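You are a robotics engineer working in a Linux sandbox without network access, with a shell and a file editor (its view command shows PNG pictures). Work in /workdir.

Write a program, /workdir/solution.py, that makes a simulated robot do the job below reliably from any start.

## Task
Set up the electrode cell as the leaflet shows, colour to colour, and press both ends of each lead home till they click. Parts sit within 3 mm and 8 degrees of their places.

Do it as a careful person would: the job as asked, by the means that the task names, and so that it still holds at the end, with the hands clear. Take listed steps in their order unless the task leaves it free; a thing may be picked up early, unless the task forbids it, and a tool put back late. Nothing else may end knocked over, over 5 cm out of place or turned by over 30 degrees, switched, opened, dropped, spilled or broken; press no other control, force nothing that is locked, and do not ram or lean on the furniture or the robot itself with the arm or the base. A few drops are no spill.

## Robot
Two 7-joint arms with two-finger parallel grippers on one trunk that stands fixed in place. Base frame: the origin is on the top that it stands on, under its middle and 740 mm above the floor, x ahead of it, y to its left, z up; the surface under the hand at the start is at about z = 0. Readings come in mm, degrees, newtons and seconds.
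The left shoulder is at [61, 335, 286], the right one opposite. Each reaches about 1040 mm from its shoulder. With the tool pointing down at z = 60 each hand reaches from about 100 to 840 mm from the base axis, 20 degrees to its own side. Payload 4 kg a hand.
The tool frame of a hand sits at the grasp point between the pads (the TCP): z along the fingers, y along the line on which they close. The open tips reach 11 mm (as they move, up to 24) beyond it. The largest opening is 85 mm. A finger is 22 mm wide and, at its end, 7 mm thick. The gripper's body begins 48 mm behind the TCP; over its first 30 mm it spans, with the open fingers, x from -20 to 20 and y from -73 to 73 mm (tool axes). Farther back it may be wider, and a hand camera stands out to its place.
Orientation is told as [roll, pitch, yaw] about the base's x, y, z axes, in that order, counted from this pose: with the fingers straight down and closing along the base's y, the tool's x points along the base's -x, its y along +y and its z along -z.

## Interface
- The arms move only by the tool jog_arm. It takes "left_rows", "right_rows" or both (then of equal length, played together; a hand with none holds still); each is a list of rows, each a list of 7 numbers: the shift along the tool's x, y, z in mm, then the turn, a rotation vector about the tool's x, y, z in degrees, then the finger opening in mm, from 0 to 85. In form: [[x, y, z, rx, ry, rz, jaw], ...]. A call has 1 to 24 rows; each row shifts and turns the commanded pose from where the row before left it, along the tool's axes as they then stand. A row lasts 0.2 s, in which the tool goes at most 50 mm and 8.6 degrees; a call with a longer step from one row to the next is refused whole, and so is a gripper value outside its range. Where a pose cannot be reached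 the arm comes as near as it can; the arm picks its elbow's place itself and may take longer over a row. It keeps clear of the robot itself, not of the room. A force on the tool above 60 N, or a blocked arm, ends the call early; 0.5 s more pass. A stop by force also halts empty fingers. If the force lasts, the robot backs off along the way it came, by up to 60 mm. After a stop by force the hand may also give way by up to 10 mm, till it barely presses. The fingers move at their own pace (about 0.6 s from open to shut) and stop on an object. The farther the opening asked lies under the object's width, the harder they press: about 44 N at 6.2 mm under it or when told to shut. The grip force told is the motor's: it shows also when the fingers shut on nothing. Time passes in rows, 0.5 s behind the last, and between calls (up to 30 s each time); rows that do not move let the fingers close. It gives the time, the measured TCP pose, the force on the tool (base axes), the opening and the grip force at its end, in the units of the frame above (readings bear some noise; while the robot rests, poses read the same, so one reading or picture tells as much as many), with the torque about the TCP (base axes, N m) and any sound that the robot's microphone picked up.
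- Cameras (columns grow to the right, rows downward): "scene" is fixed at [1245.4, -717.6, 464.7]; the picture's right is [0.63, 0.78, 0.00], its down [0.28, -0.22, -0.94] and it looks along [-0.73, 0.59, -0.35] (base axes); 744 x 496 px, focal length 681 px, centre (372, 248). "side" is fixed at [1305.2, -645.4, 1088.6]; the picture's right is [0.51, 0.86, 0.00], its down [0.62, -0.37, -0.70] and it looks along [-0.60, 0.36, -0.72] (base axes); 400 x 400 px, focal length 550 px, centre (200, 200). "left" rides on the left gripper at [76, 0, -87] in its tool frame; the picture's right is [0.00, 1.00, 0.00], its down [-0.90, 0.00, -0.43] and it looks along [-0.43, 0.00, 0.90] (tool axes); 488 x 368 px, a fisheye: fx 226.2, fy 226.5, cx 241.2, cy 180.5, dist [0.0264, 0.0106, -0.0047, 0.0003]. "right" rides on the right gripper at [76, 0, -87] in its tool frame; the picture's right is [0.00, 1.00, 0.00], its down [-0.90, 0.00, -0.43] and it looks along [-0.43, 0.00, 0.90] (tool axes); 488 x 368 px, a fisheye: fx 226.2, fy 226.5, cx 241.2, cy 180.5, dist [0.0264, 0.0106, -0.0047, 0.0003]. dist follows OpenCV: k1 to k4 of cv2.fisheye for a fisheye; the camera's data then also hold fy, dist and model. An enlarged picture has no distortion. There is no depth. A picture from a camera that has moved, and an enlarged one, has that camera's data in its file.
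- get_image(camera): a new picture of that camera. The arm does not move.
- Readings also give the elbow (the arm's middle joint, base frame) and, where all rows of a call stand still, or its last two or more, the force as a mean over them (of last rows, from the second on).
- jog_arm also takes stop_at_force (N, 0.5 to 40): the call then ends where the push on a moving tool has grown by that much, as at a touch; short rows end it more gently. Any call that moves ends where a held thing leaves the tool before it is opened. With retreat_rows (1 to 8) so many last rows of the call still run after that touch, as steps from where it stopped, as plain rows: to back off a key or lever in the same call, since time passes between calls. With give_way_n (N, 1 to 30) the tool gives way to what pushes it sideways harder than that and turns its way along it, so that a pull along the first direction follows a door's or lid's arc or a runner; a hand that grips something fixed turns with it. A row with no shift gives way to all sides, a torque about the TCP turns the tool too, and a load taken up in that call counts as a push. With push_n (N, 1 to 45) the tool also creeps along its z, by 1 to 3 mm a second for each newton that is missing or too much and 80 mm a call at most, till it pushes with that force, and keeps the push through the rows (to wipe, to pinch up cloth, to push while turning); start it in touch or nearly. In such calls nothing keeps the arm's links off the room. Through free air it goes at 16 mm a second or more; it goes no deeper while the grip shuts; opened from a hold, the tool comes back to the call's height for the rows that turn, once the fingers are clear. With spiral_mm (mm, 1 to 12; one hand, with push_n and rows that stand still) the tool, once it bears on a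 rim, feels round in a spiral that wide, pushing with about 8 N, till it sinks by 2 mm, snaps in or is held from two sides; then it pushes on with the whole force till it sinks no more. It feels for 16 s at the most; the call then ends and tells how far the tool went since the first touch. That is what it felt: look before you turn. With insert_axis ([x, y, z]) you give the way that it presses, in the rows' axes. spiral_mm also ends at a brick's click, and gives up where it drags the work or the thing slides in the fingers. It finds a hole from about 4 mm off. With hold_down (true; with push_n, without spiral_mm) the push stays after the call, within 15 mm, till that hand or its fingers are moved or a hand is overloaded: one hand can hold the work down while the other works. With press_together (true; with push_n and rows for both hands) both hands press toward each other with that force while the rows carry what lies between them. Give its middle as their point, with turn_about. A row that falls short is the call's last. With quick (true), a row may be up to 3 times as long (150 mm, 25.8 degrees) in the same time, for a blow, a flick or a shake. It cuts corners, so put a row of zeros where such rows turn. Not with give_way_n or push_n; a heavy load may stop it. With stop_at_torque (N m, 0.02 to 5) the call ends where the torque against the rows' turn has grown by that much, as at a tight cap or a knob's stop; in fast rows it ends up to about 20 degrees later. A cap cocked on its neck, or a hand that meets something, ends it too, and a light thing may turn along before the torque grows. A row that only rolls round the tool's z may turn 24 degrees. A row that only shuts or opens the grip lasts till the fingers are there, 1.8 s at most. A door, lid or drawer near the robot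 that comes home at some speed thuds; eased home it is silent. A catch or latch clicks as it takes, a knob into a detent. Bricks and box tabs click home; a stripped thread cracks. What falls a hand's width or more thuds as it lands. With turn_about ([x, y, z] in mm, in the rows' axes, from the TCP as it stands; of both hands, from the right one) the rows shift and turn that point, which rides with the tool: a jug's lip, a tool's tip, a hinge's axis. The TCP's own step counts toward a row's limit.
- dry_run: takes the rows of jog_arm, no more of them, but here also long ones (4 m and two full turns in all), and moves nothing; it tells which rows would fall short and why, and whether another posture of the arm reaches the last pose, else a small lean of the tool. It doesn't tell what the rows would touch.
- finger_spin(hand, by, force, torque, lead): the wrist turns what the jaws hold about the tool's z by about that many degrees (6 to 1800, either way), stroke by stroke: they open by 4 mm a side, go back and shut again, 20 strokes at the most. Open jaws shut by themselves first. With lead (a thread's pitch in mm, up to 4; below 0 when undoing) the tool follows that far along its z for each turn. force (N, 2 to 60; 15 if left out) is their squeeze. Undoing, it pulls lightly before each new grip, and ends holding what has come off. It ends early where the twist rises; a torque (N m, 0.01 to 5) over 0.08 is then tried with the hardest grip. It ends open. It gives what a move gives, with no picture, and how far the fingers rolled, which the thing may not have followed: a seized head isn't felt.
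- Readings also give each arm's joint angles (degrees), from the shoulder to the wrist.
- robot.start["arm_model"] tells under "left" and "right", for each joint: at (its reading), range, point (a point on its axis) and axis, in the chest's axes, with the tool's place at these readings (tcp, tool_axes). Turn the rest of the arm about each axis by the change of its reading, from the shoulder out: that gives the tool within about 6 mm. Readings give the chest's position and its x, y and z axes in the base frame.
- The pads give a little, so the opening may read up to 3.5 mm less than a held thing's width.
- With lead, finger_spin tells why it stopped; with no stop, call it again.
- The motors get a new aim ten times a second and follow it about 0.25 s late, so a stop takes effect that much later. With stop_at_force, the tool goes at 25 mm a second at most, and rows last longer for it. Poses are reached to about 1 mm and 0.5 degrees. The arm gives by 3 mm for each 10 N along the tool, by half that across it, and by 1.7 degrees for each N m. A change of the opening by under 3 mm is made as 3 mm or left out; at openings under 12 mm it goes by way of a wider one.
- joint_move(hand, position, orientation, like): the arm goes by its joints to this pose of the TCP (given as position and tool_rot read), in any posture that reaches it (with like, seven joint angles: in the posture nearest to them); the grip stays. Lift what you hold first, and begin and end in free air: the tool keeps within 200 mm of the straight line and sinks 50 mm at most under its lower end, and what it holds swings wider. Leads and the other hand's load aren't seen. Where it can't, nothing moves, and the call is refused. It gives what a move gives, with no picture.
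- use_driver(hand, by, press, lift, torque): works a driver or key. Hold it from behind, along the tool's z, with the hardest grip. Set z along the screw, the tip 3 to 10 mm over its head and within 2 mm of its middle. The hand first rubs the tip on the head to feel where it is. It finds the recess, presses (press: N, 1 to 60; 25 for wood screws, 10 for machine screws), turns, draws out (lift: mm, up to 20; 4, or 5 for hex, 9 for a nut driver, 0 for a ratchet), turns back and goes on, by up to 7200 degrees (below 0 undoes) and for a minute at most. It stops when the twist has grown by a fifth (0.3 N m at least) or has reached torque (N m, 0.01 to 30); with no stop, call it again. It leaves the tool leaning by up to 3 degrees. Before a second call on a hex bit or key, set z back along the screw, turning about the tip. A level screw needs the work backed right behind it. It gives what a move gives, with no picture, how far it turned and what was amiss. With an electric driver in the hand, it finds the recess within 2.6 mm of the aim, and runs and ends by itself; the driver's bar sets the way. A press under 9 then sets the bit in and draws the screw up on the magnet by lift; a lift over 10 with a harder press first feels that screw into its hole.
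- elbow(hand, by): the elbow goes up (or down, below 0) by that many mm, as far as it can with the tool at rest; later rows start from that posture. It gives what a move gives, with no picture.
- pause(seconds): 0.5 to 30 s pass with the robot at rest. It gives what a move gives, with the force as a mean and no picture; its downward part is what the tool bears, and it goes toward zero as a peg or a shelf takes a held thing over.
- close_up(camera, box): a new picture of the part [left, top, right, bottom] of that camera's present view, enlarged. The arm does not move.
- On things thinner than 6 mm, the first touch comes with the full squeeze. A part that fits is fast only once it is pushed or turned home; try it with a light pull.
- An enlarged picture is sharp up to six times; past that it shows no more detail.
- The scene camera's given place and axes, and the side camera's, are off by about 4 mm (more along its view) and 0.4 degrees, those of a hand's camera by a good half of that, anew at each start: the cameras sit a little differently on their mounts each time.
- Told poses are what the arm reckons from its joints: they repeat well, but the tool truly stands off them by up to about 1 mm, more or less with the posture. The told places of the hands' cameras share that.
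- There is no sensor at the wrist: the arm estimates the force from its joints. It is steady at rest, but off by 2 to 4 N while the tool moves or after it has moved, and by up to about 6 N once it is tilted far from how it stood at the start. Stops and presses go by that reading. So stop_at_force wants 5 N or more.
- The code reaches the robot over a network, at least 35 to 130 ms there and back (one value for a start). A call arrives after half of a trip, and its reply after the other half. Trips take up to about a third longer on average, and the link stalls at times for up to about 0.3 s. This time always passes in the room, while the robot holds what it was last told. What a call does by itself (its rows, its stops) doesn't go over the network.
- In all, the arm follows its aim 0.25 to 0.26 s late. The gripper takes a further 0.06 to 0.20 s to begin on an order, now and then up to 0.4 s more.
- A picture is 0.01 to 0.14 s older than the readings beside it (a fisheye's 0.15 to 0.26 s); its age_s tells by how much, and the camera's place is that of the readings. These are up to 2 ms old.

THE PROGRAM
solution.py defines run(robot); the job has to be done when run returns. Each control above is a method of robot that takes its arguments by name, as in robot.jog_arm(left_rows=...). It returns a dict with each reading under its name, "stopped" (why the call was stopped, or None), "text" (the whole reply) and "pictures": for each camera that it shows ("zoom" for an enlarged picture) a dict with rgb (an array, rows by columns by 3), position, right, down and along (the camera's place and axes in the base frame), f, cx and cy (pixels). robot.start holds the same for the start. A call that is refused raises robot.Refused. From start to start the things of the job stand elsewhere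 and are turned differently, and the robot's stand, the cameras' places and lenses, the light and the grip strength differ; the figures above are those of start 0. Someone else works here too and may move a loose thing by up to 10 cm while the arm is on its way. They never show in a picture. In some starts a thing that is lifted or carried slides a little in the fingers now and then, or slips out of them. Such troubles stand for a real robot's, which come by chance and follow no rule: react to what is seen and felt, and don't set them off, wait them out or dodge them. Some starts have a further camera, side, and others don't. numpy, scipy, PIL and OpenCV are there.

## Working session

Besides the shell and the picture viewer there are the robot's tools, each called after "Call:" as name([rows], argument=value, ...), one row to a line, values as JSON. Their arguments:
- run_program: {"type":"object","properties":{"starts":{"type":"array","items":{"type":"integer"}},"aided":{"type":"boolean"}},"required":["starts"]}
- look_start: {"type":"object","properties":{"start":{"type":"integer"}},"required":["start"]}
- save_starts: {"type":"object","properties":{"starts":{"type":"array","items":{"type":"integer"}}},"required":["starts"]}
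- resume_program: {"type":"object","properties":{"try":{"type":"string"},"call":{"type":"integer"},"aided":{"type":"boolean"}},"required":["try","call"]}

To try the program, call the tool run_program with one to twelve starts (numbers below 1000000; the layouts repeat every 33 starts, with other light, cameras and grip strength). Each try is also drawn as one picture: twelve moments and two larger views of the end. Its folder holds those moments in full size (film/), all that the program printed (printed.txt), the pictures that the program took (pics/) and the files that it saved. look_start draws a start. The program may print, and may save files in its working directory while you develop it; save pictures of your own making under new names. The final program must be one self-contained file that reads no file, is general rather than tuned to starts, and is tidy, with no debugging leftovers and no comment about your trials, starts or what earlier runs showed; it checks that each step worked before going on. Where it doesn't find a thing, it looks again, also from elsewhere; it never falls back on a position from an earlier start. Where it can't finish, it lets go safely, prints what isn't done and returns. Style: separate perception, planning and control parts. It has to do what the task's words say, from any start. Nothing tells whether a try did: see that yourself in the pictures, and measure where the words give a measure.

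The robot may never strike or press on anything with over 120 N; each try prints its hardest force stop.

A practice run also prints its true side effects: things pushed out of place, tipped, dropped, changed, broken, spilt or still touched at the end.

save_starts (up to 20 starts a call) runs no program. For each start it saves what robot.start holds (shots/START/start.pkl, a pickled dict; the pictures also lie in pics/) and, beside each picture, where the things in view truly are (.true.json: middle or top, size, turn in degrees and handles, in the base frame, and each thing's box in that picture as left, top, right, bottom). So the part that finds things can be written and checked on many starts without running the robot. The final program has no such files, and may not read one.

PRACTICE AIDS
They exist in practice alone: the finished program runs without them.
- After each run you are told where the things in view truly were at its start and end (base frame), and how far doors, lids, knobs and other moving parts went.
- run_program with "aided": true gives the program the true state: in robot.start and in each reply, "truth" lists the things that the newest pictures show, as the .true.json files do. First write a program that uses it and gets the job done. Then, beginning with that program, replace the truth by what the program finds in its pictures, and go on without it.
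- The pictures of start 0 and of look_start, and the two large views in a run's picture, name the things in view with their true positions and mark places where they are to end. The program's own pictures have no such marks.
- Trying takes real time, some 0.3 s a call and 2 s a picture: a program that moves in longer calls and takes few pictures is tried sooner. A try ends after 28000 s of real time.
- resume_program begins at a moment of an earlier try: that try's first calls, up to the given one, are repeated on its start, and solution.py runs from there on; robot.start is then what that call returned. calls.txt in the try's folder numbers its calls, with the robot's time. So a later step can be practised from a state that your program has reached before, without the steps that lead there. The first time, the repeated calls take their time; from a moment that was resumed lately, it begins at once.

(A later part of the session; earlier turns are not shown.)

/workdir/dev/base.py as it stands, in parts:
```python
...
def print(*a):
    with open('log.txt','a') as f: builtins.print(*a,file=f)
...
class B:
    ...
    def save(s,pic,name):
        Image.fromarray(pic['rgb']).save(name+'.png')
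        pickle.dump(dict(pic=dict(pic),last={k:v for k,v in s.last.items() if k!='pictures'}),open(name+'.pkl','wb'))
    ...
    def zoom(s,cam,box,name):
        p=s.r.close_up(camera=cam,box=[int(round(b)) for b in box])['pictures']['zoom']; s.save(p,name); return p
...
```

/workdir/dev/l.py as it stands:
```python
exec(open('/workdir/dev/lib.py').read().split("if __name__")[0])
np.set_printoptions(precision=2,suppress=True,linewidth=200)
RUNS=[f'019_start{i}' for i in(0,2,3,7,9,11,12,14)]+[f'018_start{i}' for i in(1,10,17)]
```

```bash
cd /workdir; cat src/e_plan.py src/f_hand.py
```

```text
class Handling(NamedTuple):
    """How a kind of part is gripped, by its round body, and put in."""
    width: float
    body: tuple                         # the stretch of its axis that the pads may hold
    bite: float                         # how much of that they should
    steepest: float                     # how far the fingers may lean from that axis as it goes in
    gape: float                         # the opening to come with, the one to hold with and the one to let go with
    hold: float
    leave: float
    lift: float                         # how far it is lifted clear
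    entry: float                        # how far it goes into its seat
    mouth: float                        # how far the seat's mouth lies behind the seated part's origin
    push: float                         # the force that takes it home


HOVER = 60.0                            # the hand takes a last look from so far before a grasp
STANDOFF = 16.0                         # and with the part so far before its seat's mouth
HANDLING = {
    "glass": Handling(56, (25, 60), 22, 30, 72, 52, 66, 15, 11, 11, 8),
    "magnet": Handling(19, (0, 11), 4, 0, 29, 15.5, 20, 15, 45, 45, 0),
    "lid": Handling(60, (8, 22), 12, 30, 76, 55, 70, 15, 10, 8, 8),
    "electrode": Handling(12, (-14, 14), 17, 105, 22, 6, 18, 48, 44, -14, 8),
    "connector": Handling(15, (-10.5, 10.5), 13, 105, 22, 5, 21, 25, 10, -15, 25),
    "plug": Handling(12, (-7, 14), 19, 105, 20, 3, 18, 25, 14, -14, 26),
}


def centred(name, held):
    """How a round part lies in the tool frame once the pads have closed on it."""
    along = axis(held, 2)
    flat = unit(along * [1, 0, 1])
    place = middle(name, held) if name != "lid" else origin(held)
    R = turn(unit(np.cross(along, flat)), angle(along, flat))
    return pose(place * [1, 0, 1], R) @ shifted(held, -place)


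def load_spheres(name, held):
    """Spheres round a part that lies so in the tool frame."""
    rows = []
    for T, half, _ in placed(held, KINDS[name].solids):
        radius = min(half)
        spans = [np.linspace(radius - h, h - radius, int(np.ceil((h - radius) / radius * 1.5)) + 1) for h in half]
        rows += [(*centre, radius) for centre in carry(T, block(*spans))]
    return np.array(rows)


def grasps(name, T, least=0.45):
    """Tool poses on a part, in its own frame, and how poor a hold each gives."""
    how, upright = HANDLING[sort_of(name)], abs(T[2, 2]) > 0.7
    low, high = how.body
    if upright:
        rolls, stations = np.arange(0, 180, 15), high - np.array([0.5, 0.75][:1 + (name != "magnet")]) * how.bite
    else:                                                 # close level with the table
        rolls, stations = np.degrees(np.arctan2(T[2, 1], T[2, 0])) + np.array([0, -10, 10]), np.arange(low - 6, high + 7, 2)
    roll, tilt, station, flip = grid(rolls, np.arange(-150, 151, 15), stations, [0, 180])
    keep = abs(tilt) <= (45 if upright else 150)
    roll, tilt, station, flip = roll[keep], tilt[keep], station[keep], flip[keep]
    G = pose(station[:, None] * Z, turn(Z, roll) @ turn(Y, tilt) @ DOWN @ turn(Z, flip))
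    tools, tip = T @ G, tip_reach(how.width)
    down = -tools[:, 2, 2]
    corner = 11 * abs(tools[:, 2, 0]) + (how.gape / 2 + 7) * abs(tools[:, 2, 1])
    floor = T[2, 3] - (how.width / 2 if not upright else 100 if sort_of(name) == "electrode" else 0)
    depth = np.minimum(np.interp(abs(tilt), [0, 90], [how.bite / 2, 7]),
                       (tools[:, 2, 3] - corner - floor - 2) / np.maximum(down, 0.05))
    G = G @ pose((depth - tip)[:, None] * Z)
    line = carry(invert(G), np.arange(low + 0.25, high, 0.5)[:, None] * Z)
    held = 0.5 * ((abs(line[..., 0]) < 10.5) & (line[..., 2] < tip - 1.5) & (line[..., 2] > tip - 30)).sum(1)
    cost = 4 * (1 - np.minimum(held / (0.88 * how.bite - 0.5), 1)) + (1 - down) + 5 * abs(tools[:, 2, 1])
    keep = (held >= least * how.bite) & (down > 0.45)
    G, cost = G[keep], cost[keep]
    own = Obstacles(KINDS[name].solids[1:], -np.inf)
    cost += squeeze(np.minimum(*(own.room(G, hand_spheres(w)) for w in (how.gape, how.width))) + 0.5) / 2
    return G[np.isfinite(cost)], cost[np.isfinite(cost)]


def squeeze(room):
    """The cost of having so little room."""
    return np.where(room > 0.3, 4 * np.exp(-np.maximum(room, 0) / 2.5), np.inf)


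def backed(tools, distance):
    return tools @ pose(-distance * Z)


def cheapest(cost, likeness=None):
    """The indices of the finite costs, lowest first; of those that are alike, only the lowest."""
    order = np.argsort(cost)[:np.isfinite(cost).sum()]
    if likeness is None or not len(order):
        return order
    return order[np.sort(np.unique(np.round(likeness[order]), axis=0, return_index=True)[1])]


def manner(name, G):
    """What tells grasps apart as a part goes in: their roll doesn't, unless the part's own does."""
    return np.c_[G[:, 2, 0] * 10, G[:, 2, 2] * 10, G[:, 2, 3] / 2, G[:, 0, :2] * 10 * (name == "lid"),
                 G[:, 0, :3] * (sort_of(name) == "connector")]


def reach_costs(arm, world, tools, gape):
    """Postures and costs to come to these tool poses with open fingers, and to lift from them."""
    postures, cost = arm.best_postures(np.stack([backed(tools, HOVER), tools, shifted(tools, 50 * Z)], 1), world)
    live = np.isfinite(cost)
    cost[live] += squeeze(np.min([world.room(backed(tools[live], d), hand_spheres(gape)) for d in (0, 20, HOVER)], 0))
    return postures, cost


def seat_costs(arm, scene, name, G, goals):
    """Postures and costs to put a part, gripped so, into each of the goals."""
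    host, how = SEATS[name][0], HANDLING[sort_of(name)]
    world = scene.obstacles([name, host if host != "potentiostat" else "glass"], -5)
    tools = goals @ G
    before = shifted(tools, axis(goals[0], 2) * (how.entry + STANDOFF))
    postures, cost = arm.best_postures(np.stack([before, tools, backed(tools, 40)], 1), world)
    if angle(axis(G, 2), -Z) > how.steepest + 1:
        cost += np.inf
    live = np.isfinite(cost)
    if live.any():
        closed, open_ = hand_spheres(how.width), hand_spheres(how.leave)
        cost[live] += squeeze(np.min([world.room(before[live], closed), world.room(tools[live], closed),
                                      *(world.room(backed(tools[live], d), open_) for d in (0, 15, 40))], 0))
    return postures, cost


def seat_options(scene, name):
    """The poses that a part may take in its seat, and their costs."""
    sort, seat = sort_of(name), scene.seat(name)
    goals = seat @ spin(Z, np.arange(0, 360, 360 if sort == "lid" else 5 if sort == "connector" else 10))
    cost = np.zeros(len(goals))
    if sort == "magnet":                                  # the fingers don't reach the glass's floor
        goals = shifted(goals, 11.5 * Z)
    if sort == "connector":                               # its cable should run clear of the pins, toward its plug
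        others = [carry(scene.seat(other), 20 * Z) for other in SEATS if "electrode" in other and other != SEATS[name][0]]
        cable = carry(goals, 6 * Z + np.arange(10, 50, 4)[:, None] * X)
        cost += 2.5 * np.exp(-(norm((cable[:, :, None] - others)[..., :2]).min((1, 2)) / 13) ** 2)
        plug_at = origin(scene.seat(name.replace("connector", "plug")) @ pose(150 * Z))
        cost += (angle(axis(goals, 0), (plug_at - origin(seat)) * [1, 1, 0]) / 130) ** 2
    return goals, cost


class Plan(NamedTuple):
    cost: float = np.inf                # infinity if there is no way
    grasp: np.ndarray = None            # the tool in the part's frame
    gape: float = 0.0
    pick_posture: np.ndarray = None
    goal: np.ndarray = None             # the part's pose
    place_posture: np.ndarray = None


def plan_install(arm, scene, name):
    """The best way to take a part from where it is to its seat."""
    T, gape, best = scene.poses[name], HANDLING[sort_of(name)].gape, Plan()
    goals, goal_costs = seat_options(scene, name)
    G, hold_costs = grasps(name, T)
    if not len(G):
        return best
    picks, pick_costs = reach_costs(arm, scene.obstacles([name], -5), T @ G, gape)
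    pick_costs += hold_costs
    for i in cheapest(pick_costs, manner(name, G)):
        if pick_costs[i] + 0.5 < best.cost:
            postures, cost = seat_costs(arm, scene, name, G[i], goals)
            cost += pick_costs[i] + goal_costs + 0.5 * abs(postures - picks[i]).max(1)
            if cost.min() < best.cost:
                best = Plan(cost.min(), G[i], gape, picks[i], goals[cost.argmin()], postures[cost.argmin()])
    return best


def handy_poses(arm, scene, name):
    """Poses on free spots before the potentiostat, and the costs of taking a part from them to its seat."""
    T, how, world = scene.poses[name], HANDLING[sort_of(name)], scene.obstacles([name], -5)
    x, y, yaw = grid(np.arange(-190, 171, 60), [-150, -195, -240], np.arange(0, 360, 30))
    places = carry(scene.poses["potentiostat"], np.c_[x, y, 0 * x])
    height = how.width / 2 if abs(T[2, 2]) < 0.7 else T[2, 3] - scene.ground(name)
    room = Obstacles(world.solids, -np.inf).distance(places + 8 * Z) - KINDS[name].size
    poses = pose(places + height * Z, turn(Z, yaw) @ T[:3, :3])[room > 10]
    goals, goal_costs = seat_options(scene, name)
    G, hold_costs = grasps(name, poses[0] if len(poses) else T)
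    kinds = cheapest(hold_costs, manner(name, G))[:60]
    rest = np.array([hold_costs[i] + (seat_costs(arm, scene, name, G[i], goals)[1] + goal_costs).min() for i in kinds])
    cost = np.full(len(poses), np.inf)
    for i in cheapest(rest)[:4 * bool(len(poses))]:
        cost = np.minimum(cost, rest[i] + reach_costs(arm, world, poses @ G[kinds[i]], how.gape)[1])
    return poses, cost + 2 * np.exp(-room[room > 10] / 25)


def plan_fetch(arm, scene, name):
    """The best way to put a part down where it is handy. For that any hold will do, also a skew one,
    in which the closing fingers turn it. The cost is that of going on from there."""
    T, how, world = scene.poses[name], HANDLING[sort_of(name)], scene.obstacles([name], -5)
    poses, onward = handy_poses(arm, scene, name)
    G, hold_costs = grasps(name, T, 0.2)
    if not len(G) or not np.isfinite(onward).any():
        return Plan()
    poses, onward = poses[np.isfinite(onward)], onward[np.isfinite(onward)]
    distance, degrees = gap(T, poses)
    best, lowest = Plan(), np.inf
    for skew in [0] if abs(T[2, 2]) > 0.7 else [0, -20, 20, -40, 40, -55, 55]:
        K, gape = spin(T[2, :3], skew), how.gape + 32 * np.sin(np.radians(abs(skew)))
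        picks, pick_costs = reach_costs(arm, world, T @ K @ G, gape)
        pick_costs += hold_costs + (skew / 28) ** 2 + squeeze(
            Obstacles(KINDS[name].solids, -np.inf).room(K @ G, hand_spheres(gape)) + 2)
        for i in cheapest(pick_costs, np.c_[G[:, :3, 2] * 10, G[:, :3, 0]])[:3]:
            if pick_costs[i] + onward.min() < lowest:
                postures, cost = reach_costs(arm, world, poses @ G[i], how.gape)
                cost += pick_costs[i] + onward + distance / 250 + degrees / 90 + 0.5 * abs(postures - picks[i]).max(1)
                if cost.min() < lowest:
                    j, lowest = cost.argmin(), cost.min()
                    best = Plan(onward[j], K @ G[i], gape, picks[i], poses[j], postures[j])
    return best


# ======================================================================================
# Control
# ======================================================================================

class Link:
    """The robot, with its newest reply and readings."""

    def __init__(self, robot):
        self.robot, self.reply, self.readings = robot, robot.start, dict(robot.start)

    def call(self, control, **arguments):
        try:
            self.reply = getattr(self.robot, control)(**arguments)
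        except self.robot.Refused as refusal:
            raise Trouble(f"{control} was refused: {refusal}") from None
        self.readings.update(self.reply)
        return self.reply


class Hand:
    """One arm with its gripper and camera."""

    def __init__(self, link, name):
        start = link.robot.start
        self.link, self.name = link, name
        self.arm = Arm(start["arm_model"][name], pose(start["chest position"], np.array(start["chest axes"]).T))
        self.lens = start["pictures"][name]
        self.correction = np.eye(4)     # from the camera's told place to its true one
        self.cast = np.ones(3)
        self.aim = self.pose            # the commanded pose
        self.jaw = min(self.opening, 85.0)
        self.load = None                # spheres round what is held

    def reading(self, what):
        return self.link.readings[f"{self.name}_{what}"]

    @property
    def pose(self):
        R = Rotation.from_euler("xyz", self.reading("tool_rot"), degrees=True).as_matrix()
        return pose(self.reading("position"), R @ DOWN)

    @property
    def joints(self):
        return np.radians(self.reading("joint angles"))

    @property
    def opening(self):
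        return self.reading("opening")

    def spheres(self):
        return hand_spheres(self.opening, self.load)

    def solids(self):
        """This arm as an obstacle for the other."""
        tool, points, _ = self.arm.forward(self.joints)
        chain = [points[1], points[3], points[5], origin(tool)]
        return [(pose((a + b) / 2, frame(b - a, [0.3, 0.9, 0.1])), np.array([r, r, norm(b - a) / 2 + 40]), True)
                for a, b, r in zip(chain, chain[1:], (60, 60, 95))]

    def jog(self, rows, **options):
        rows = [[float(v) for v in row] + [float(self.jaw)] for row in rows]
        return self.link.call("jog_arm", **{f"{self.name}_rows": rows}, **options)

    def follow(self, path, **options):
        """Go through these poses; tells whether the arm got to the last one."""
        for first in range(0, len(path), 24):
            poses = np.array([self.aim, *path[first:first + 24]])
            steps = invert(poses[:-1]) @ poses[1:]
            reply = self.jog(np.c_[origin(steps), rotvec(steps[:, :3, :3])], **options)
            if reply["stopped"] or "out of reach" in reply["text"]:
                self.aim = self.pose
                return False
            self.aim = poses[-1]
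        return True

    def go(self, goal, step=45.0, **options):
        return self.follow(straight(self.aim, goal, step), **options)

    def feel(self, goal, step=2.5, force=6.0):
        """Go slowly till the tool touches something; tells whether it got there untouched."""
        return self.go(goal, step, stop_at_force=force)

    def line_up(self, goal, way, distances, point=(0, 0, 0)):
        """Come along a line to these distances before a goal. The arm lags behind its aim, steadily
        while it keeps its way: gives the aim that takes this point of the tool to its place."""
        aim = goal
        for distance in distances:
            if not self.feel(shifted(aim, -distance * way), 5):
                raise Trouble("something is in the hand's way")
            aim = shifted(goal, np.clip(carry(self.aim, point) - carry(self.pose, point), -3, 3))
        return aim

    def rest(self, seconds=0.5):
        self.link.call("pause", seconds=seconds)

    def grip(self, jaw):
        self.jaw = float(np.clip(jaw, 0, 85))
        self.jog([np.zeros(6)])

    def joint_move(self, goal, posture):
        angles = Rotation.from_matrix(goal[:3, :3] @ DOWN).as_euler("xyz", degrees=True)
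        reply = self.link.call("joint_move", hand=self.name, position=origin(goal).tolist(),
                               orientation=angles.tolist(), like=np.degrees(posture).tolist())
        arrived = not reply["stopped"] and max(gap(self.pose, goal)) < 6
        self.aim = goal if arrived else self.pose
        return arrived

    def travel(self, world, stations, posture, cruise=0.0):
        """Go clear of everything to the first of the stations; tells whether there was a way."""
        for _ in range(3):
            start = self.aim
            for legs in plan_route(self.arm, world, self.spheres(), start, self.joints, stations, posture, cruise):
                try:
                    if all(self.follow(T) if like is None else self.joint_move(T, like) for T, like in legs):
                        return True
                except Trouble:
                    pass
                if self.link.reply["stopped"]:
                    raise Trouble("the arm was stopped on its way")
                if gap(start, self.aim)[0] > 0:
                    break
            else:
                break
        return False

    def view(self, picture):
        return View(picture, self.pose @ self.correction @ invert(self.pose), self.cast)

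    def balance_colours(self):
        self.cast = colour_cast(self.link.call("get_image", camera=self.name)["pictures"][self.name]["rgb"])

    def picture(self, target, radius):
        """An enlarged picture of a ball round the target."""
        self.rest()
        lens, v = self.lens, carry(invert(self.pose @ CAMERA), target)
        spot = project(v, np.array([lens["f"], lens["fy"]]), np.array([lens["cx"], lens["cy"]]), lens["dist"])
        half, size = lens["f"] * np.arctan(radius / norm(v)), np.array(lens["rgb"].shape[1::-1])
        spot = np.clip(spot, min(half, 60), size - min(half, 60))
        corners = np.r_[np.maximum(spot - half, 0), np.minimum(spot + half, size)]
        reply = self.link.call("close_up", camera=self.name, box=[int(round(c)) for c in corners])
        return self.view(reply["pictures"]["zoom"])
```

```bash
cd /workdir; cat src/g_observer.py src/h_worker.py src/i_job.py dev/dbg.py
```

```text
class Observer:
    """Takes a hand's camera where it is needed, and keeps the scene up to date."""

    TILES = ((520, 140), (180, 140), (860, 140), (700, -110))       # ahead, and toward the open side
    FINE = (3.0, 2.2, 1.6, 1.2, 1.0)

    def __init__(self, hand, scene):
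        self.hand, self.scene, self.views = hand, scene, []

    def stand_over(self, target, distance, steepness, **wishes):
        hand, world = self.hand, self.scene.obstacles()
        for scale in (1.0, 1.35, 1.8):
            for tool, posture in plan_view(hand.arm, world, hand.joints, target, distance * scale, steepness, **wishes):
                if hand.travel(world, [tool], posture, self.scene.cruise()):
                    return
        raise Trouble("there is no place to look from")

    def look(self, target, radius, distance=200.0, steepness=(75, 90, 60, 45), **wishes):
        self.stand_over(target, distance, steepness, **wishes)
        return self.hand.picture(target, radius)

    def survey(self, steepness=(90, 75, 60)):
        """Pictures of the whole table."""
        views = []
        for x, y in self.TILES:
            target = np.array([x, y * self.scene.open_side, 0.0])
            self.stand_over(target, 520, steepness, spare=340)
            if not self.scene.poses and not views:
                self.hand.balance_colours()
            views.append(self.hand.picture(target, 290))
        return views

    def calibrate(self):
        """Learn the camera's true place by rolling the hand over the ring."""
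        hand, world, series = self.hand, self.scene.obstacles(), []
        ring = self.scene.poses["potentiostat"] @ pose(RING + 11 * Z)
        model = [(corners - RING - 11 * Z, look) for corners, look in KINDS["potentiostat"].model[:2]]
        hand.grip(30)
        for height in (250, 95):
            tools = pose(origin(ring) + height * Z, DOWN @ turn(Z, np.arange(0, 360, 15)))
            postures, cost = hand.arm.best_postures(tools[:, None], world)
            cost += 3 * abs(postures[:, 6])
            if cost.min() < np.inf and hand.travel(world, [tools[cost.argmin()]], postures[cost.argmin()]):
                sightings = []
                for roll in (-110, 0, 110):
                    hand.go(tools[cost.argmin()] @ spin(Z, roll))
                    T, share = fit(model, [hand.picture(origin(ring), 50)], ring, (5, 5, 5, 0.3, 0.3, 0.01), (8, 6, 4, *self.FINE))
                    sightings += [(hand.pose, origin(T))] * int(share > 0.4)
                series.append(sightings)
        hand.correction = calibrate(series, ring[2, 3])

    def sketch(self, names, views, area=TABLE):
        """Note roughly where these things are."""
        for name in names:
            self.scene.poses.pop(name, None)
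        for name in names:
            for T in self.candidates(name, views, area)[:1]:
                self.scene.note(name, T)

    def candidates(self, name, views, area=TABLE):
        """Where the views may show a thing, best first, but not where another is known to be."""
        rivals = [middle(other, T) for other, T in self.scene.poses.items()
                  if other != name and (other in self.scene.seated or "electrode" in other or other in ("potentiostat", "lid"))
                  and name != "holder"]
        return [T for T, share in self.scene.search(name, views, area)
                if share > 0.6 * KINDS[name].enough and all(norm(middle(name, T) - rival) > 14 for rival in rivals)]

    def inspect(self, name, T):
        """Look closely, from two sides, where a thing may be; note its pose if it is there."""
        kind, views = self.scene.kinds[name], []
        distance, spare = max(200.0, 2.6 * kind.size), min(kind.size + 5, 60)
        for _ in range(2):
            target = middle(name, T)
            views = [self.look(target, kind.size + 25, distance, spare=spare)]
            found = [one for one in self.scene.search(name, views, around(target, kind.size + 30), 3) if one[1] > 0.8 * kind.enough]
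            if not found:
                return False
            T = found[0][0]
            if norm(middle(name, T) - target) < 20:
                break
        views.append(self.look(middle(name, T), kind.size + 20, distance, (65, 80, 50), avoid=[views[0].eye - target], spare=spare))
        T, share = fit(kind.model, views, T, self.freedom(name, T), (5.0, 4.0, *self.FINE))
        if sort_of(name) == "connector":
            T, margin = find_tail(T, name.split()[0], views)
            twin = self.scene.search(name.replace("connector", "plug"), views[:1], around(origin(T), 20), 1)
            if margin < 0.08 or any(rival > max(share, 0.5) for _, rival in twin):
                return False
        if share < kind.enough:
            return False
        self.scene.note(name, T)
        self.views = views
        return True

    @staticmethod
    def freedom(name, T):
        """How far a rough pose may be off: what stands keeps its height and stays upright."""
        return (3, 3, 3, 8, 8, 8) if abs(T[2, 2]) < 0.99 else (3, 3, 0.7, 0.2, 0.2, 4)

    def locate(self, name):
        """Find a thing: where it was last seen, then round there, then all over the table."""
        last = self.scene.poses.get(name)
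        if last is not None:
            if self.inspect(name, last):
                return
            self.scene.poses.pop(name)
            place = origin(last) * [1, 1, 0]
            nearby = self.look(place, 190, 380, (90, 75, 60), spare=100)
            if any(self.inspect(name, T) for T in self.candidates(name, [nearby], around(place, 220))[:3]):
                return
        for steepness in ((90, 75, 60), (60, 75)):
            if any(self.inspect(name, T) for T in self.candidates(name, self.survey(steepness))[:4]):
                return
        raise Trouble(f"the {name} isn't found")

    def refine(self, name, model=None, target=None, radius=None):
        """Correct a thing's pose by a picture from where the hand is; tells whether it shows there."""
        kind, T = self.scene.kinds[name], self.scene.poses[name]
        view = self.hand.picture(middle(name, T) if target is None else target, radius or kind.size + 10)
        spread = (1.5, 1.5, 0.3, 0.3, 0.3, 2)
        T, share = fit(model or kind.model, [view], T, spread, self.FINE)
        if share > 0.6 * kind.enough:
            self.scene.poses[name] = T
        return share > 0.6 * kind.enough

    def refine_seat(self, name):
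        """Correct where a part's seat is, by what shows of it beyond the held part."""
        sort, host = sort_of(name), SEATS[name][0]
        mouth = carry(self.scene.seat(name), HANDLING[sort].mouth * Z)
        if sort == "plug":
            return self.refine(host, FRONT, mouth, 60)
        if sort == "connector":
            return self.refine(host)
        if sort == "electrode":
            return self.refine(host, None, mouth, 45)
        return False

    def in_hand(self, name, held):
        """How a part lies in the tool frame, as it is seen between the fingers."""
        kind, tool = KINDS[name], self.hand.pose
        view = self.hand.picture(middle(name, tool @ held), kind.size + 10)
        T, share = fit(kind.model, [view], tool @ held, (1.5, 0.5, 0.7, 0.4, 2, 1), self.FINE, tool[:3, :3])
        return invert(tool) @ T, share


class Worker:
    """Takes parts and puts them where they belong."""

    def __init__(self, hand, scene, observer):
        self.hand, self.scene, self.observer = hand, scene, observer
        self.held = None                # the part's pose in the tool frame

    def travel(self, stations, posture):
        if not self.hand.travel(self.scene.obstacles(), stations, posture, self.scene.cruise()):
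            raise Trouble("the hand finds no way")

    def take(self, name, plan):
        """Grip a part and lift it clear."""
        hand, scene, how = self.hand, self.scene, HANDLING[sort_of(name)]
        expected = scene.poses[name]
        tool = expected @ plan.grasp
        hand.grip(plan.gape)
        self.travel([backed(tool, HOVER), tool], plan.pick_posture)
        if not self.observer.refine(name):
            raise Trouble(f"the {name} isn't where it was")
        tool = shifted(tool, (origin(scene.poses[name]) - origin(expected)) * [1, 1, 0])
        hand.feel(hand.line_up(tool, axis(tool, 2), (36, 20), tip_reach(how.width) * Z))
        if gap(hand.pose, tool)[0] > 2.5:
            raise Trouble(f"the fingers don't get round the {name}")
        hand.grip(how.hold)
        if not how.width - 3.5 < hand.opening < how.width + 1.5 + plan.gape - how.gape:
            hand.grip(plan.gape)
            raise Trouble(f"the fingers don't hold the {name}")
        self.held = centred(name, invert(hand.pose) @ scene.poses.pop(name))
        hand.load = load_spheres(name, self.held)
        scene.unrack(name)
        hand.go(shifted(hand.aim, 10 * Z), 5)
        hand.go(shifted(hand.aim, how.lift * Z), 20)
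        self.check_grip(name)

    def check_grip(self, name):
        how = HANDLING[sort_of(name)]
        if self.hand.opening < (how.width + how.hold) / 2 - 0.5:
            self.scene.poses[name] = shifted(self.hand.pose @ self.held, -self.hand.pose[2, 3] * Z)
            self.held = self.hand.load = None
            raise Trouble(f"the {name} has slipped out")

    def let_go(self, name, opening):
        hand = self.hand
        self.scene.poses[name] = hand.pose @ self.held
        hand.go(hand.pose)
        hand.grip(opening)
        self.held = hand.load = None
        if name == "magnet":
            hand.grip(12)
        hand.go(backed(hand.aim, 20), 7)
        hand.go(backed(hand.aim, 30))

    def put_down(self, name, plan):
        """Carry the held part to a free spot and leave it there."""
        hand = self.hand
        tool = plan.goal @ invert(self.held)
        self.travel([shifted(tool, 30 * Z), tool], plan.place_posture)
        self.check_grip(name)
        hand.feel(shifted(tool, 8 * Z), 5) and hand.feel(shifted(tool, -1.5 * Z), 1.5)
        self.let_go(name, hand.opening + 12)

    def insert(self, name, plan):
        """Carry the held part to its seat and put it in."""
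        hand, scene, how = self.hand, self.scene, HANDLING[sort_of(name)]
        host = SEATS[name][0]
        in_host, way = invert(scene.poses[host]) @ plan.goal, -axis(plan.goal, 2)
        tool = plan.goal @ invert(self.held)
        self.travel([shifted(tool, -way * (how.entry + STANDOFF)), tool], plan.place_posture)
        self.check_grip(name)
        self.held, _ = self.observer.in_hand(name, self.held)
        self.observer.refine_seat(name)
        tool = scene.poses[host] @ in_host @ invert(self.held)
        tip = carry(self.held, (how.mouth - how.entry) * Z)
        home = hand.line_up(tool, way, (how.entry + 9, how.entry + 3), tip)
        if name == "magnet":
            hand.feel(home)
            return
        hand.feel(shifted(home, 4 * way), 2)
        if (origin(tool) - origin(hand.pose)) @ way > 2 or how.push > 10:
            hand.jog(np.zeros((2, 6)), push_n=how.push, spiral_mm=4, insert_axis=(way @ hand.pose[:3, :3]).tolist())
            hand.aim = hand.pose
        if (origin(tool) - origin(hand.pose)) @ way > 2.5:
            raise Trouble(f"the {name} doesn't go in")


# ======================================================================================
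# The job
# ======================================================================================

class Job:
    def __init__(self, robot):
        link = Link(robot)
        open_side = np.sign(robot.start["pictures"]["scene"]["position"][1])
        self.hand, self.idle = (Hand(link, name) for name in ("left", "right")[::int(open_side)])
        self.scene = Scene(open_side)
        self.observer = Observer(self.hand, self.scene)
        self.worker = Worker(self.hand, self.scene, self.observer)

    def prepare(self):
        """Take the idle arm out of the way and get to know the table."""
        scene, observer, idle = self.scene, self.observer, self.idle
        for hand in (idle, self.hand):
            hand.go(raised(hand.aim, 380))
        world = Obstacles(scene.obstacles().solids + self.hand.solids())
        spots_ = pose([300, -270 * scene.open_side, 500], DOWN @ turn(Z, np.arange(0, 360, 30.0)))
        spots_ = spots_[world.room(spots_, hand_spheres(85)) > 20]
        postures, cost = idle.arm.best_postures(spots_[:, None], world)
        best = np.argmin(cost + abs(postures - idle.joints).max(-1))
        idle.travel(world, [spots_[best]], postures[best])
        scene.fixed += idle.solids()
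        tiles = observer.survey()
        scene.note("leaflet", find_leaflet(tiles, scene.open_side)[0])
        observer.sketch(["potentiostat", "holder", "lid", "glass", "magnet"], tiles)
        observer.locate("potentiostat")
        observer.calibrate()
        observer.locate("potentiostat")
        observer.locate("holder")

    def install(self, name):
        scene, worker, arm = self.scene, self.worker, self.hand.arm
        if name.split()[0] not in scene.racked:
            self.observer.locate(name)
        plan = plan_install(arm, scene, name)
        for _ in range(2):
            fetch = plan_fetch(arm, scene, name) if plan.cost > 7 else Plan()
            if fetch.cost < plan.cost - 2:
                worker.take(name, fetch)
                worker.put_down(name, fetch)
                self.observer.locate(name)
                plan = plan_install(arm, scene, name)
        if plan.cost == np.inf:
            raise Trouble("no plan")
        worker.take(name, plan)
        worker.insert(name, plan)
        worker.let_go(name, HANDLING[sort_of(name)].leave)
        scene.seated.add(name)
        if name == "magnet":
            scene.poses[name] = scene.seat(name)
            self.observer.look(origin(scene.poses[name]), 40, 200, (90,), spare=80)


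def run(robot):
    job = Job(robot)
    job.prepare()
    for name in SEATS:
        for _ in range(2):
            try:
                job.install(name)
                break
            except Trouble:
                if job.worker.held is not None:
                    job.worker.let_go(name, 30)
                job.hand.go(backed(job.hand.aim, 40))


# ---- dev harness ----
import pickle, builtins, time, os, functools, traceback
np.set_printoptions(precision=1,suppress=True,linewidth=200)
def log(*a):
    with open('log.txt','a') as f: builtins.print(*a,file=f)
TAG=['']; COUNT=[0]; TRUTH={}; CLOCK=[0]
_call=Link.call
def call(self,control,**kw):
    try: r=_call(self,control,**kw)
    except Trouble as e:
        log('  REFUSED',e); raise
    COUNT[0]+=1; CLOCK[0]=r.get('clock',CLOCK[0])
    for t in r.get('truth',[]) or []: TRUTH[t['name']]=dict(t,n=COUNT[0])
    extra=[x[:150] for x in r['text'].split('\n') if x and not x.startswith(('left_','right_','chest','clock','right joints','left joints'))] if control not in('get_image','close_up') else []
    h=kw.get('hand') or ('left' if 'left_rows' in kw else 'right')
    if control in('jog_arm','joint_move'):
        opts={k:(np.round(v,2).tolist() if k=='insert_axis' else v) for k,v in kw.items() if k not in('left_rows','right_rows','hand','position','orientation','like')}
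        log(f"  #{COUNT[0]} t{r['clock']} {control[:5]} {h[0]}{len(kw.get(h+'_rows',[]))}",r[h+'_position'],np.round(r[h+'_tool_rot']).astype(int).tolist(),'F',r[h+'_force'],'o',r[h+'_opening'],opts or '',extra or '')
    return r
Link.call=call
_view=Hand.view
def view(self,picture):
    v=_view(self,picture)
    n=f"v{COUNT[0]:04d}_{TAG[0].replace(' ','-')}"
    os.makedirs('v',exist_ok=True)
    pic={k:x for k,x in picture.items() if k!='rgb'}; pic['png']=cv2.imencode('.png',picture['rgb'][...,::-1],[cv2.IMWRITE_PNG_COMPRESSION,1])[1]
    pickle.dump(dict(pic=pic,hand=self.name,tool=self.pose,opening=self.opening,correction=self.correction,cast=self.cast,truth=dict(TRUTH),clock=CLOCK[0],
        poses=dict(SCENE[0].poses) if SCENE else {},seated=set(SCENE[0].seated) if SCENE else set(),held=getattr(WORKER[0],'held',None) if WORKER else None),open('v/'+n+'.pkl','wb'))
    return v
Hand.view=view
SCENE=[]; WORKER=[]
_ji=Job.__init__
def ji(self,robot):
    _ji(self,robot); SCENE.append(self.scene); WORKER.append(self.worker)
    for t in robot.start.get('truth',[]): TRUTH[t['name']]=dict(t,n=0)
Job.__init__=ji
TN={'holder':'electrode holder','glass':'glass cell','magnet':'stirring magnet','lid':'cell lid','yellow electrode':'yellow gas tube'}
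def tr(name):
    t=TRUTH.get(TN.get(name,name))
    return f"true#{t['n']} {np.array(t['centre']).astype(int).tolist()} y{t['yaw']:.0f} t{t['tilt']}" if t else ''
def fmt(x):
    if isinstance(x,Plan): return f"Plan({x.cost:.1f})" if x.grasp is None else f"Plan({x.cost:.1f} tilt {np.degrees(np.arctan2(x.grasp[2,0],-x.grasp[2,2])):.0f} G{origin(x.grasp)} to {fmt(x.goal)})"
    if isinstance(x,np.ndarray) and x.shape==(4,4): return f"{origin(x)}z{np.round(axis(x,2),2).tolist()}y{np.degrees(np.arctan2(x[1,0],x[0,0])):.1f}"
    if isinstance(x,(float,np.floating)): return f"{x:.2f}"
    if isinstance(x,list): return f'[{len(x)}]'
    if isinstance(x,tuple): return ' '.join(map(fmt,x))
    return str(x)[:60]
DEPTH=[0]
def trace(owner,fn,tag=True,pose_=True,pre=False):
    f=getattr(owner,fn) if owner else globals()[fn]
    def g(*a,**k):
        name=next((x for x in a if isinstance(x,str)),''); old=TAG[0]; P=SCENE[0].poses if SCENE else {}; was=P.get(name)
        if tag: TAG[0]=f"{fn}-{name}"
        if pre: log('>'+' '*DEPTH[0]+f"#{COUNT[0]} {fn} {name} ...")
        DEPTH[0]+=1; t=time.process_time()
        try: r=f(*a,**k)
        except Trouble as e:
            log('>'+' '*(DEPTH[0]-1)+f"#{COUNT[0]} {fn} {name} TROUBLE {e}",tr(name)); raise
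        finally: DEPTH[0]-=1; TAG[0]=old
        now=P.get(name); t=time.process_time()-t
        log('>'+' '*DEPTH[0]+f"#{COUNT[0]} {fn} {name}",'' if r is None else '= '+fmt(r),*([fmt(now),f"d{origin(now)-origin(was)}" if was is not None and now is not was else '',tr(name)] if pose_ and now is not None else []),f'cpu{t:.0f}' if t>3 else '')
        return r
    setattr(owner,fn,g) if owner else globals().__setitem__(fn,g)
for fn in('inspect','refine','in_hand','survey','calibrate','check','seen_seated'):
    if hasattr(Observer,fn): trace(Observer,fn)
for fn in('take','insert','let_go','put_down','centre_magnet','press_home'):
    if hasattr(Worker,fn): trace(Worker,fn,pose_=fn=='let_go')
for fn in('install','fetch'):
    if hasattr(Job,fn): trace(Job,fn,pre=True)
for fn in('plan_install','plan_fetch','plan_nudge','find_leaflet'):
    if fn in globals(): trace(None,fn,False,False)
_sk=Observer.sketch
def sk(self,names,*a,**k):
    _sk(self,names,*a,**k)
    for n in names: log('> sketch',n,fmt(self.scene.poses.get(n)),tr(n))
Observer.sketch=sk
_fit=fit
def fit(*a,**k):
    r=_fit(*a,**k)
    if traceback.extract_stack(limit=2)[0].name not in('best_fit','<genexpr>','<listcomp>','calibrate'): log(f'>      share {r[1]:.2f}')
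    return r
_lu=Hand.line_up
def lu(self,goal,way,d,point=(0,0,0)):
    a=_lu(self,goal,way,d,point); e=carry(self.pose,point)-carry(goal,point); log('>     line_up miss',e-way*(e@way),'lag',origin(a)-origin(goal)); return a
Hand.line_up=lu
_cal=calibrate
def calibrate(series,h):
    c=_cal(series,h); log('> calib',origin(c@CAMERA)-origin(CAMERA),np.round(rotvec(c[:3,:3]),2).tolist(),*[np.array([carry(t@c@invert(t),s) for t,s in S]).round(1).tolist() for S in series]); return c
_run=run
def run(robot):
    try: _run(robot)
    except Exception as e: log('> EXC',traceback.format_exc()[-900:]); builtins.print('EXC',repr(e))
    log('> end cpu',round(time.process_time()),'clock',CLOCK[0])
```

View /workdir/start0/pics/000_scene.png

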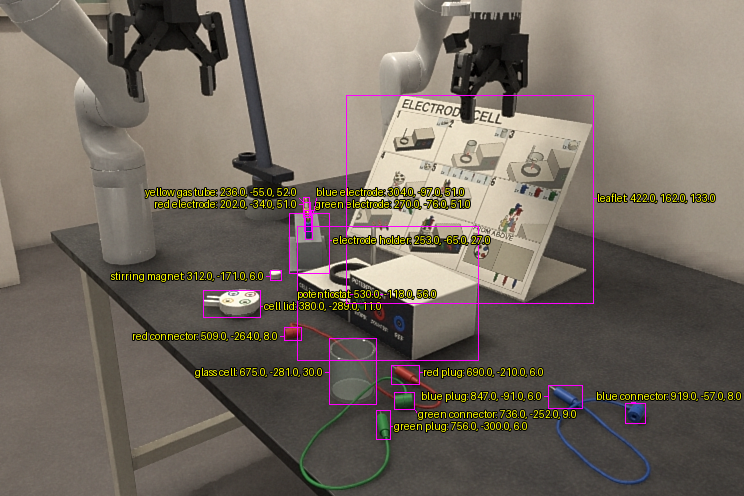

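```bash
cd /workdir; ls; ls runs | tail -8; ls runs/023_start0; cat dev/hi.sh dev/lo.sh dev/mk.sh dev/ed.py dev/ov.py; ls dev/*.png *.png 2>/dev/null; nproc
```

```text
dev
pics
runs
shots
solution.py
src
start0
019_start3
019_start7
019_start9
021_start0
022_start0
023_start0
023_start11
023_start12
calls.txt
film
film.png
log.txt
pics
printed.txt
solution.py
v
#!/bin/bash
# hi.sh run-number start [grep pattern]
r=$(ls -d /workdir/runs/*$1_start$2); grep '^>' $r/log.txt | grep -E "${3:-.}" | cut -c2-${W:-210}
#!/bin/bash
# lo.sh run start first last
r=$(ls -d /workdir/runs/*$1_start$2); awk -v a=$3 -v b=$4 '{if(match($0,/#[0-9]+/)){n=substr($0,RSTART+1,RLENGTH-1)+0} if(n>=a&&n<=b)print}' $r/log.txt | sed -e "s/'stop_at_force'/saf/; s/the force on the tool changed by as much as was asked; the.*backed//; s/jog_a //; s/stopped in row/STOP/" | cut -c1-${W:-230}
#!/bin/bash
cd /workdir; cat "$@" > solution.py
def sub(f,a,b,n=1):
    f='/workdir/'+f; s=open(f).read(); assert s.count(a)>=1,(f,a); assert n==0 or s.count(a)==n,(f,a,s.count(a)); open(f,'w').write(s.replace(a,b))
def between(f,a,b,new):
    f='/workdir/'+f; s=open(f).read(); i=s.index(a); j=s.index(b,i+1) if b else len(s); open(f,'w').write(s[:i]+new+s[j:])
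# ov.py run cols scale tag... : pictures with the believed models drawn in
exec(open('/workdir/dev/l.py').read())
def overlay(f):
    v=loadv(f); d=raw(f); im=v.rgb.copy(); P=dict(d['poses']); nm=v.name.split('-',1)[1].replace('-',' ') if '-' in v.name else ''
    if d.get('held') is not None:
        miss=[n for n in SEATS if n not in P and n not in d['seated']]
        n=nm if nm in miss else miss[0] if miss else None
        if n: show(v,KINDS[n].model,d['tool']@d['held'],im,(255,0,255),100)
    for n,T in P.items():
        if n!='leaflet' and v.shows(carry(T,KINDS[n].model[0][0])).any(): show(v,KINDS[n].model,T,im,(0,255,255),100 if KINDS[n].size<50 else 250)
    return im,v.name
if __name__=='__main__':
    run=os.path.basename(glob.glob(f'/workdir/runs/*{sys.argv[1]}')[0])
    F=[f for t in sys.argv[4:] for f in sorted(glob.glob(f'/workdir/runs/{run}/v/v*{t}*.pkl'))]
    R=[overlay(f) for f in sorted(set(F))]
    tile([r[0] for r in R],int(sys.argv[2]),float(sys.argv[3]),names=[r[1] for r in R])
2
```

```bash
cd /workdir; ls pics | head; ls runs | head -40; ls runs/001_start0/pics runs/002_start0/pics 2>/dev/null | head -30; ls /tmp/*.png
```

```text
002_start0
003_start0
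004_start0
005_start0
006_start0
007_start0
007_start33
008_start0
008_start33
009_start0
010_start0
011_start0
012_start0
013_start0
014_start0
015_start0
016_start0
016_start8
017_start8
018_start0
018_start1
018_start10
018_start11
018_start12
018_start14
018_start17
018_start2
018_start3
018_start5
018_start7
018_start9
019_start0
019_start11
019_start12
019_start14
019_start2
019_start3
019_start7
019_start9
021_start0
runs/002_start0/pics:
000_left.json
000_left.png
000_right.json
000_right.png
000_scene.json
000_scene.png
000_side.json
000_side.png
001_zoom.json
001_zoom.png
002_zoom.json
002_zoom.png
003_zoom.json
003_zoom.png
004_zoom.json
004_zoom.png
005_zoom.json
005_zoom.png
006_zoom.json
006_zoom.png
007_zoom.json
007_zoom.png
008_zoom.json
008_zoom.png
009_zoom.json
009_zoom.png
010_zoom.json
010_zoom.png
011_zoom.json
/tmp/a.png
/tmp/b.png
/tmp/c.png
/tmp/s0.png
/tmp/s12.png
/tmp/s18.png
/tmp/s6.png
/tmp/v.png
/tmp/v1.png
/tmp/v2.png
```

```bash
cd /workdir; python3 -c "
from PIL import Image
import glob
fs=sorted(glob.glob('runs/002_start0/pics/*zoom.png'))+sorted(glob.glob('runs/001_start0/pics/*zoom.png'))
print(len(fs))
ims=[Image.open(f).convert('RGB') for f in fs][:16]
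W=Image.new('RGB',(1600,1200))
for i,im in enumerate(ims):
    im.thumbnail((400,300)); W.paste(im,(400*(i%4),300*(i//4)))
W.save('/tmp/v.png')
"; ls runs | head -3
```

```text
11
002_start0
003_start0
004_start0
```

View /tmp/v.png

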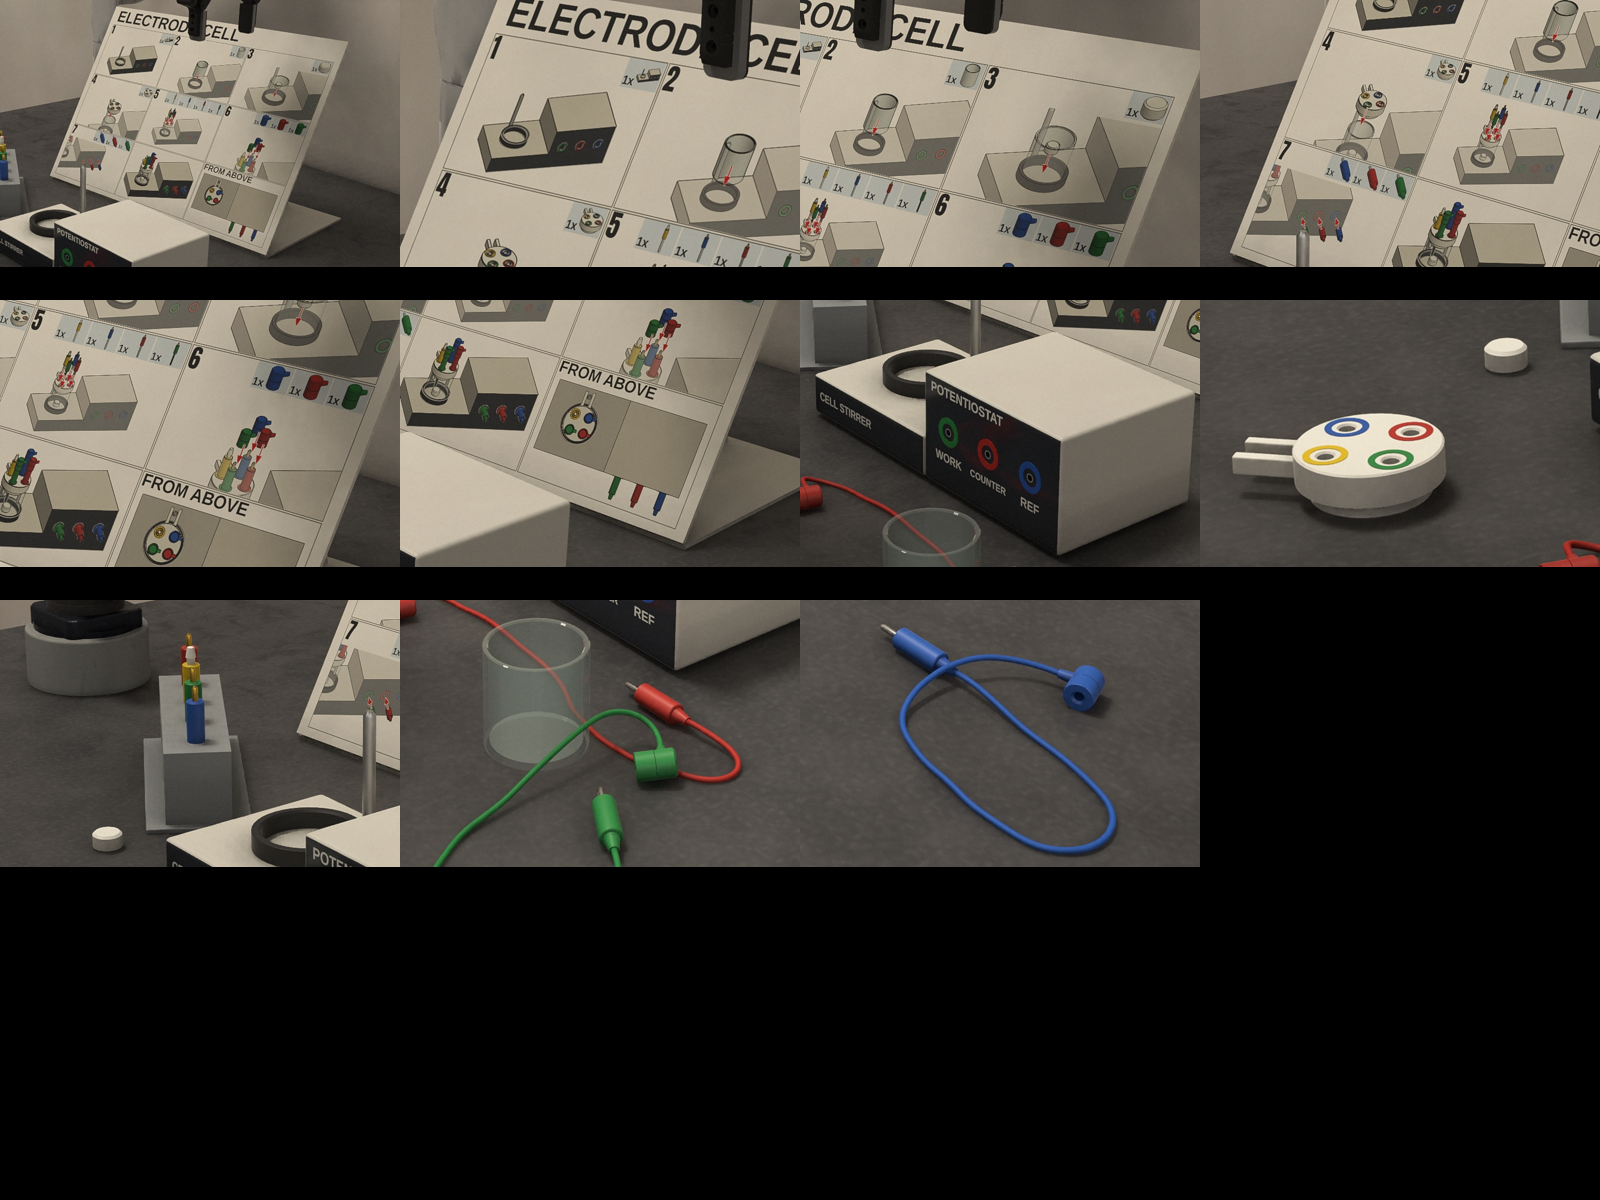

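```bash
cd /workdir; dev/hi.sh 023 11 'install|insert|TROUBLE' | tail -42 | cut -c1-150; grep -o "\['.*" runs/023_start*/log.txt | cut -d: -f2- | sed 's/[0-9.]\+/N/g' | sort | uniq -c | sort -rn | head -20
```

```text
#153 install yellow electrode ...
 #153 plan_install yellow electrode = Plan(1.6 tilt 30 G[ 8.2  0.  19.8] to [659.7 104.4 122.3]z[-0.0, 0.01, 1.0]y-170.2) 
 #172 insert yellow electrode  
#176 install yellow electrode  [660.8 104.  123.8]z[-0.01, 0.01, 1.0]y-169.8 d[-201.1  -23.8   55.1] true#176 [660, 104, 107] y-171 t0 
#176 install blue electrode ...
 #176 plan_install blue electrode = Plan(1.3 tilt 15 G[ 4.1 -1.1 21.2] to [633.8 104.9 122.3]z[-0.0, 0.01, 1.0]y-170.1) 
 #197 insert blue electrode  
#201 install blue electrode  [633.9 103.2 123.5]z[-0.0, 0.01, 1.0]y-170.0 d[-148.1  -21.7   54.9] true#201 [633, 104, 106] y-170 t0 
#201 install red electrode ...
 #201 plan_install red electrode = Plan(2.4 tilt 45 G[11.4 -3.1 17.3] to [634.  130.7 122.1]z[-0.0, 0.01, 1.0]y109.8) 
 #220 insert red electrode  
#224 install red electrode  [633.8 128.8 123.7]z[-0.0, 0.01, 1.0]y109.1 d[-268.    -0.5   55.1] true#224 [632, 130, 106] y110 t0 
#224 install green electrode ...
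 #224 plan_install green electrode = Plan(3.9 tilt -30 G[ 5.8 -5.8 19.8] to [660.8 130.7 122.2]z[-0.0, 0.01, 1.0]y109.8) 
 #244 insert green electrode  
#248 install green electrode  [660.4 129.8 122.7]z[0.0, 0.01, 1.0]y109.8 d[-161.5    3.4   54. ] true#248 [660, 130, 106] y109 t0 
#248 install blue connector ...
 #266 plan_install blue connector = Plan(3.7 tilt -75 G[-5.2 20.4 -4.9] to [633.8 103.4 148. ]z[-0.0, 0.01, 1.0]y120.0) 
 #286 insert blue connector  
#290 install blue connector  [635.6 103.7 149.4]z[-0.01, -0.0, 1.0]y120.1  true#290 [627, 105, 149] y152 t4 
#290 install green connector ...
 #309 plan_install green connector = Plan(6.3 tilt 75 G[ 3.9 20.6 -4.9] to [660.5 129.9 147.2]z[0.0, 0.01, 1.0]y4.8) 
 #328 insert green connector  
#332 install green connector  [659.7 129.7 131.1]z[0.02, 0.17, 0.98]y3.3  true#332 [663, 129, 148] y-11 t0 
#332 install red connector ...
 #350 plan_install red connector = Plan(5.6 tilt 45 G[-8.5 17.8  3.2] to [633.7 129.  148.2]z[-0.0, 0.01, 1.0]y39.1) 
 #371 insert red connector  
#375 install red connector  [635.4 132.5 134.4]z[-0.15, 0.08, 0.98]y39.8  true#375 [635, 135, 148] y54 t3 
#375 install blue plug ...
 #396 plan_install blue plug = Plan(2.7 tilt -75 G[-21.8   0.7   8.9] to [459.3 192.6  47.9]z[0.0, 1.0, 0.0]y179.8) 
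 #415 insert blue plug  
#419 install blue plug  [449.2 134.2  48.9]z[-0.08, 0.99, 0.14]y166.0  true#419 [446, 135, 48] y5 t91 
#419 install green plug ...
#464 install green plug TROUBLE the green plug isn't found true#464 [461, 251, 6] y33 t90
#465 install green plug ...
 #483 plan_install green plug = Plan(4.2 tilt 90 G[-20.4   1.2  13. ] to [542.9 191.8  47.9]z[0.0, 1.0, 0.0]y108.6) 
 #490 take green plug TROUBLE the fingers don't get round the green plug true#490 [459, 250, 6] y34 t90
#490 install green plug TROUBLE the fingers don't get round the green plug true#490 [459, 250, 6] y34 t90
#491 install red plug ...
#539 install red plug TROUBLE the red plug isn't found true#539 [422, 201, 6] y-130 t90
#540 install red plug ...
#582 install red plug TROUBLE the red plug isn't found true#582 [422, 201, 6] y-130 t90
      3 ['stopped in row N (right hand): the held thing left the tool; the commanded pose is now the measured one']
      2 ['the right tool went since the first touch: [N, N, -N]', 'heard: snap', 'stopped in row N (right hand): it sank and bears again, or is held from two sides; the commanded pose is now the measured one']
      2 ['the right tool went since the first touch: [-N, N, -N]', 'heard: snap', 'stopped in row N (right hand): it sank and bears again, or is held from two sides; the commanded pose is now the measured one']
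      2 ['the left tool went since the first touch: [N, -N, -N]']
      1 ['the right tool went since the first touch: [N, N, N]']
      1 ['the right tool went since the first touch: [N, -N, -N]']
      1 ['the right tool went since the first touch: [-N, N, N]', 'heard: snap', 'stopped in row N (right hand): it sank and bears again, or is held from two sides; the commanded pose is now the measured one']
      1 ['the left tool went since the first touch: [N, N, -N]', 'heard: snap', 'stopped in row N (left hand): it sank and bears again, or is held from two sides; the commanded pose is now the measured one']
      1 ['the left tool went since the first touch: [N, -N, -N]', 'heard: snap', 'stopped in row N (left hand): it sank and bears again, or is held from two sides; the commanded pose is now the measured one']
      1 ['the left tool went since the first touch: [-N, -N, N]', 'heard: snap']
      1 ['right hand out of reach, approached as far as the arm can: row N (row N: joint N at its end (N is at the shoulder); short by N mm and N degrees)']
```

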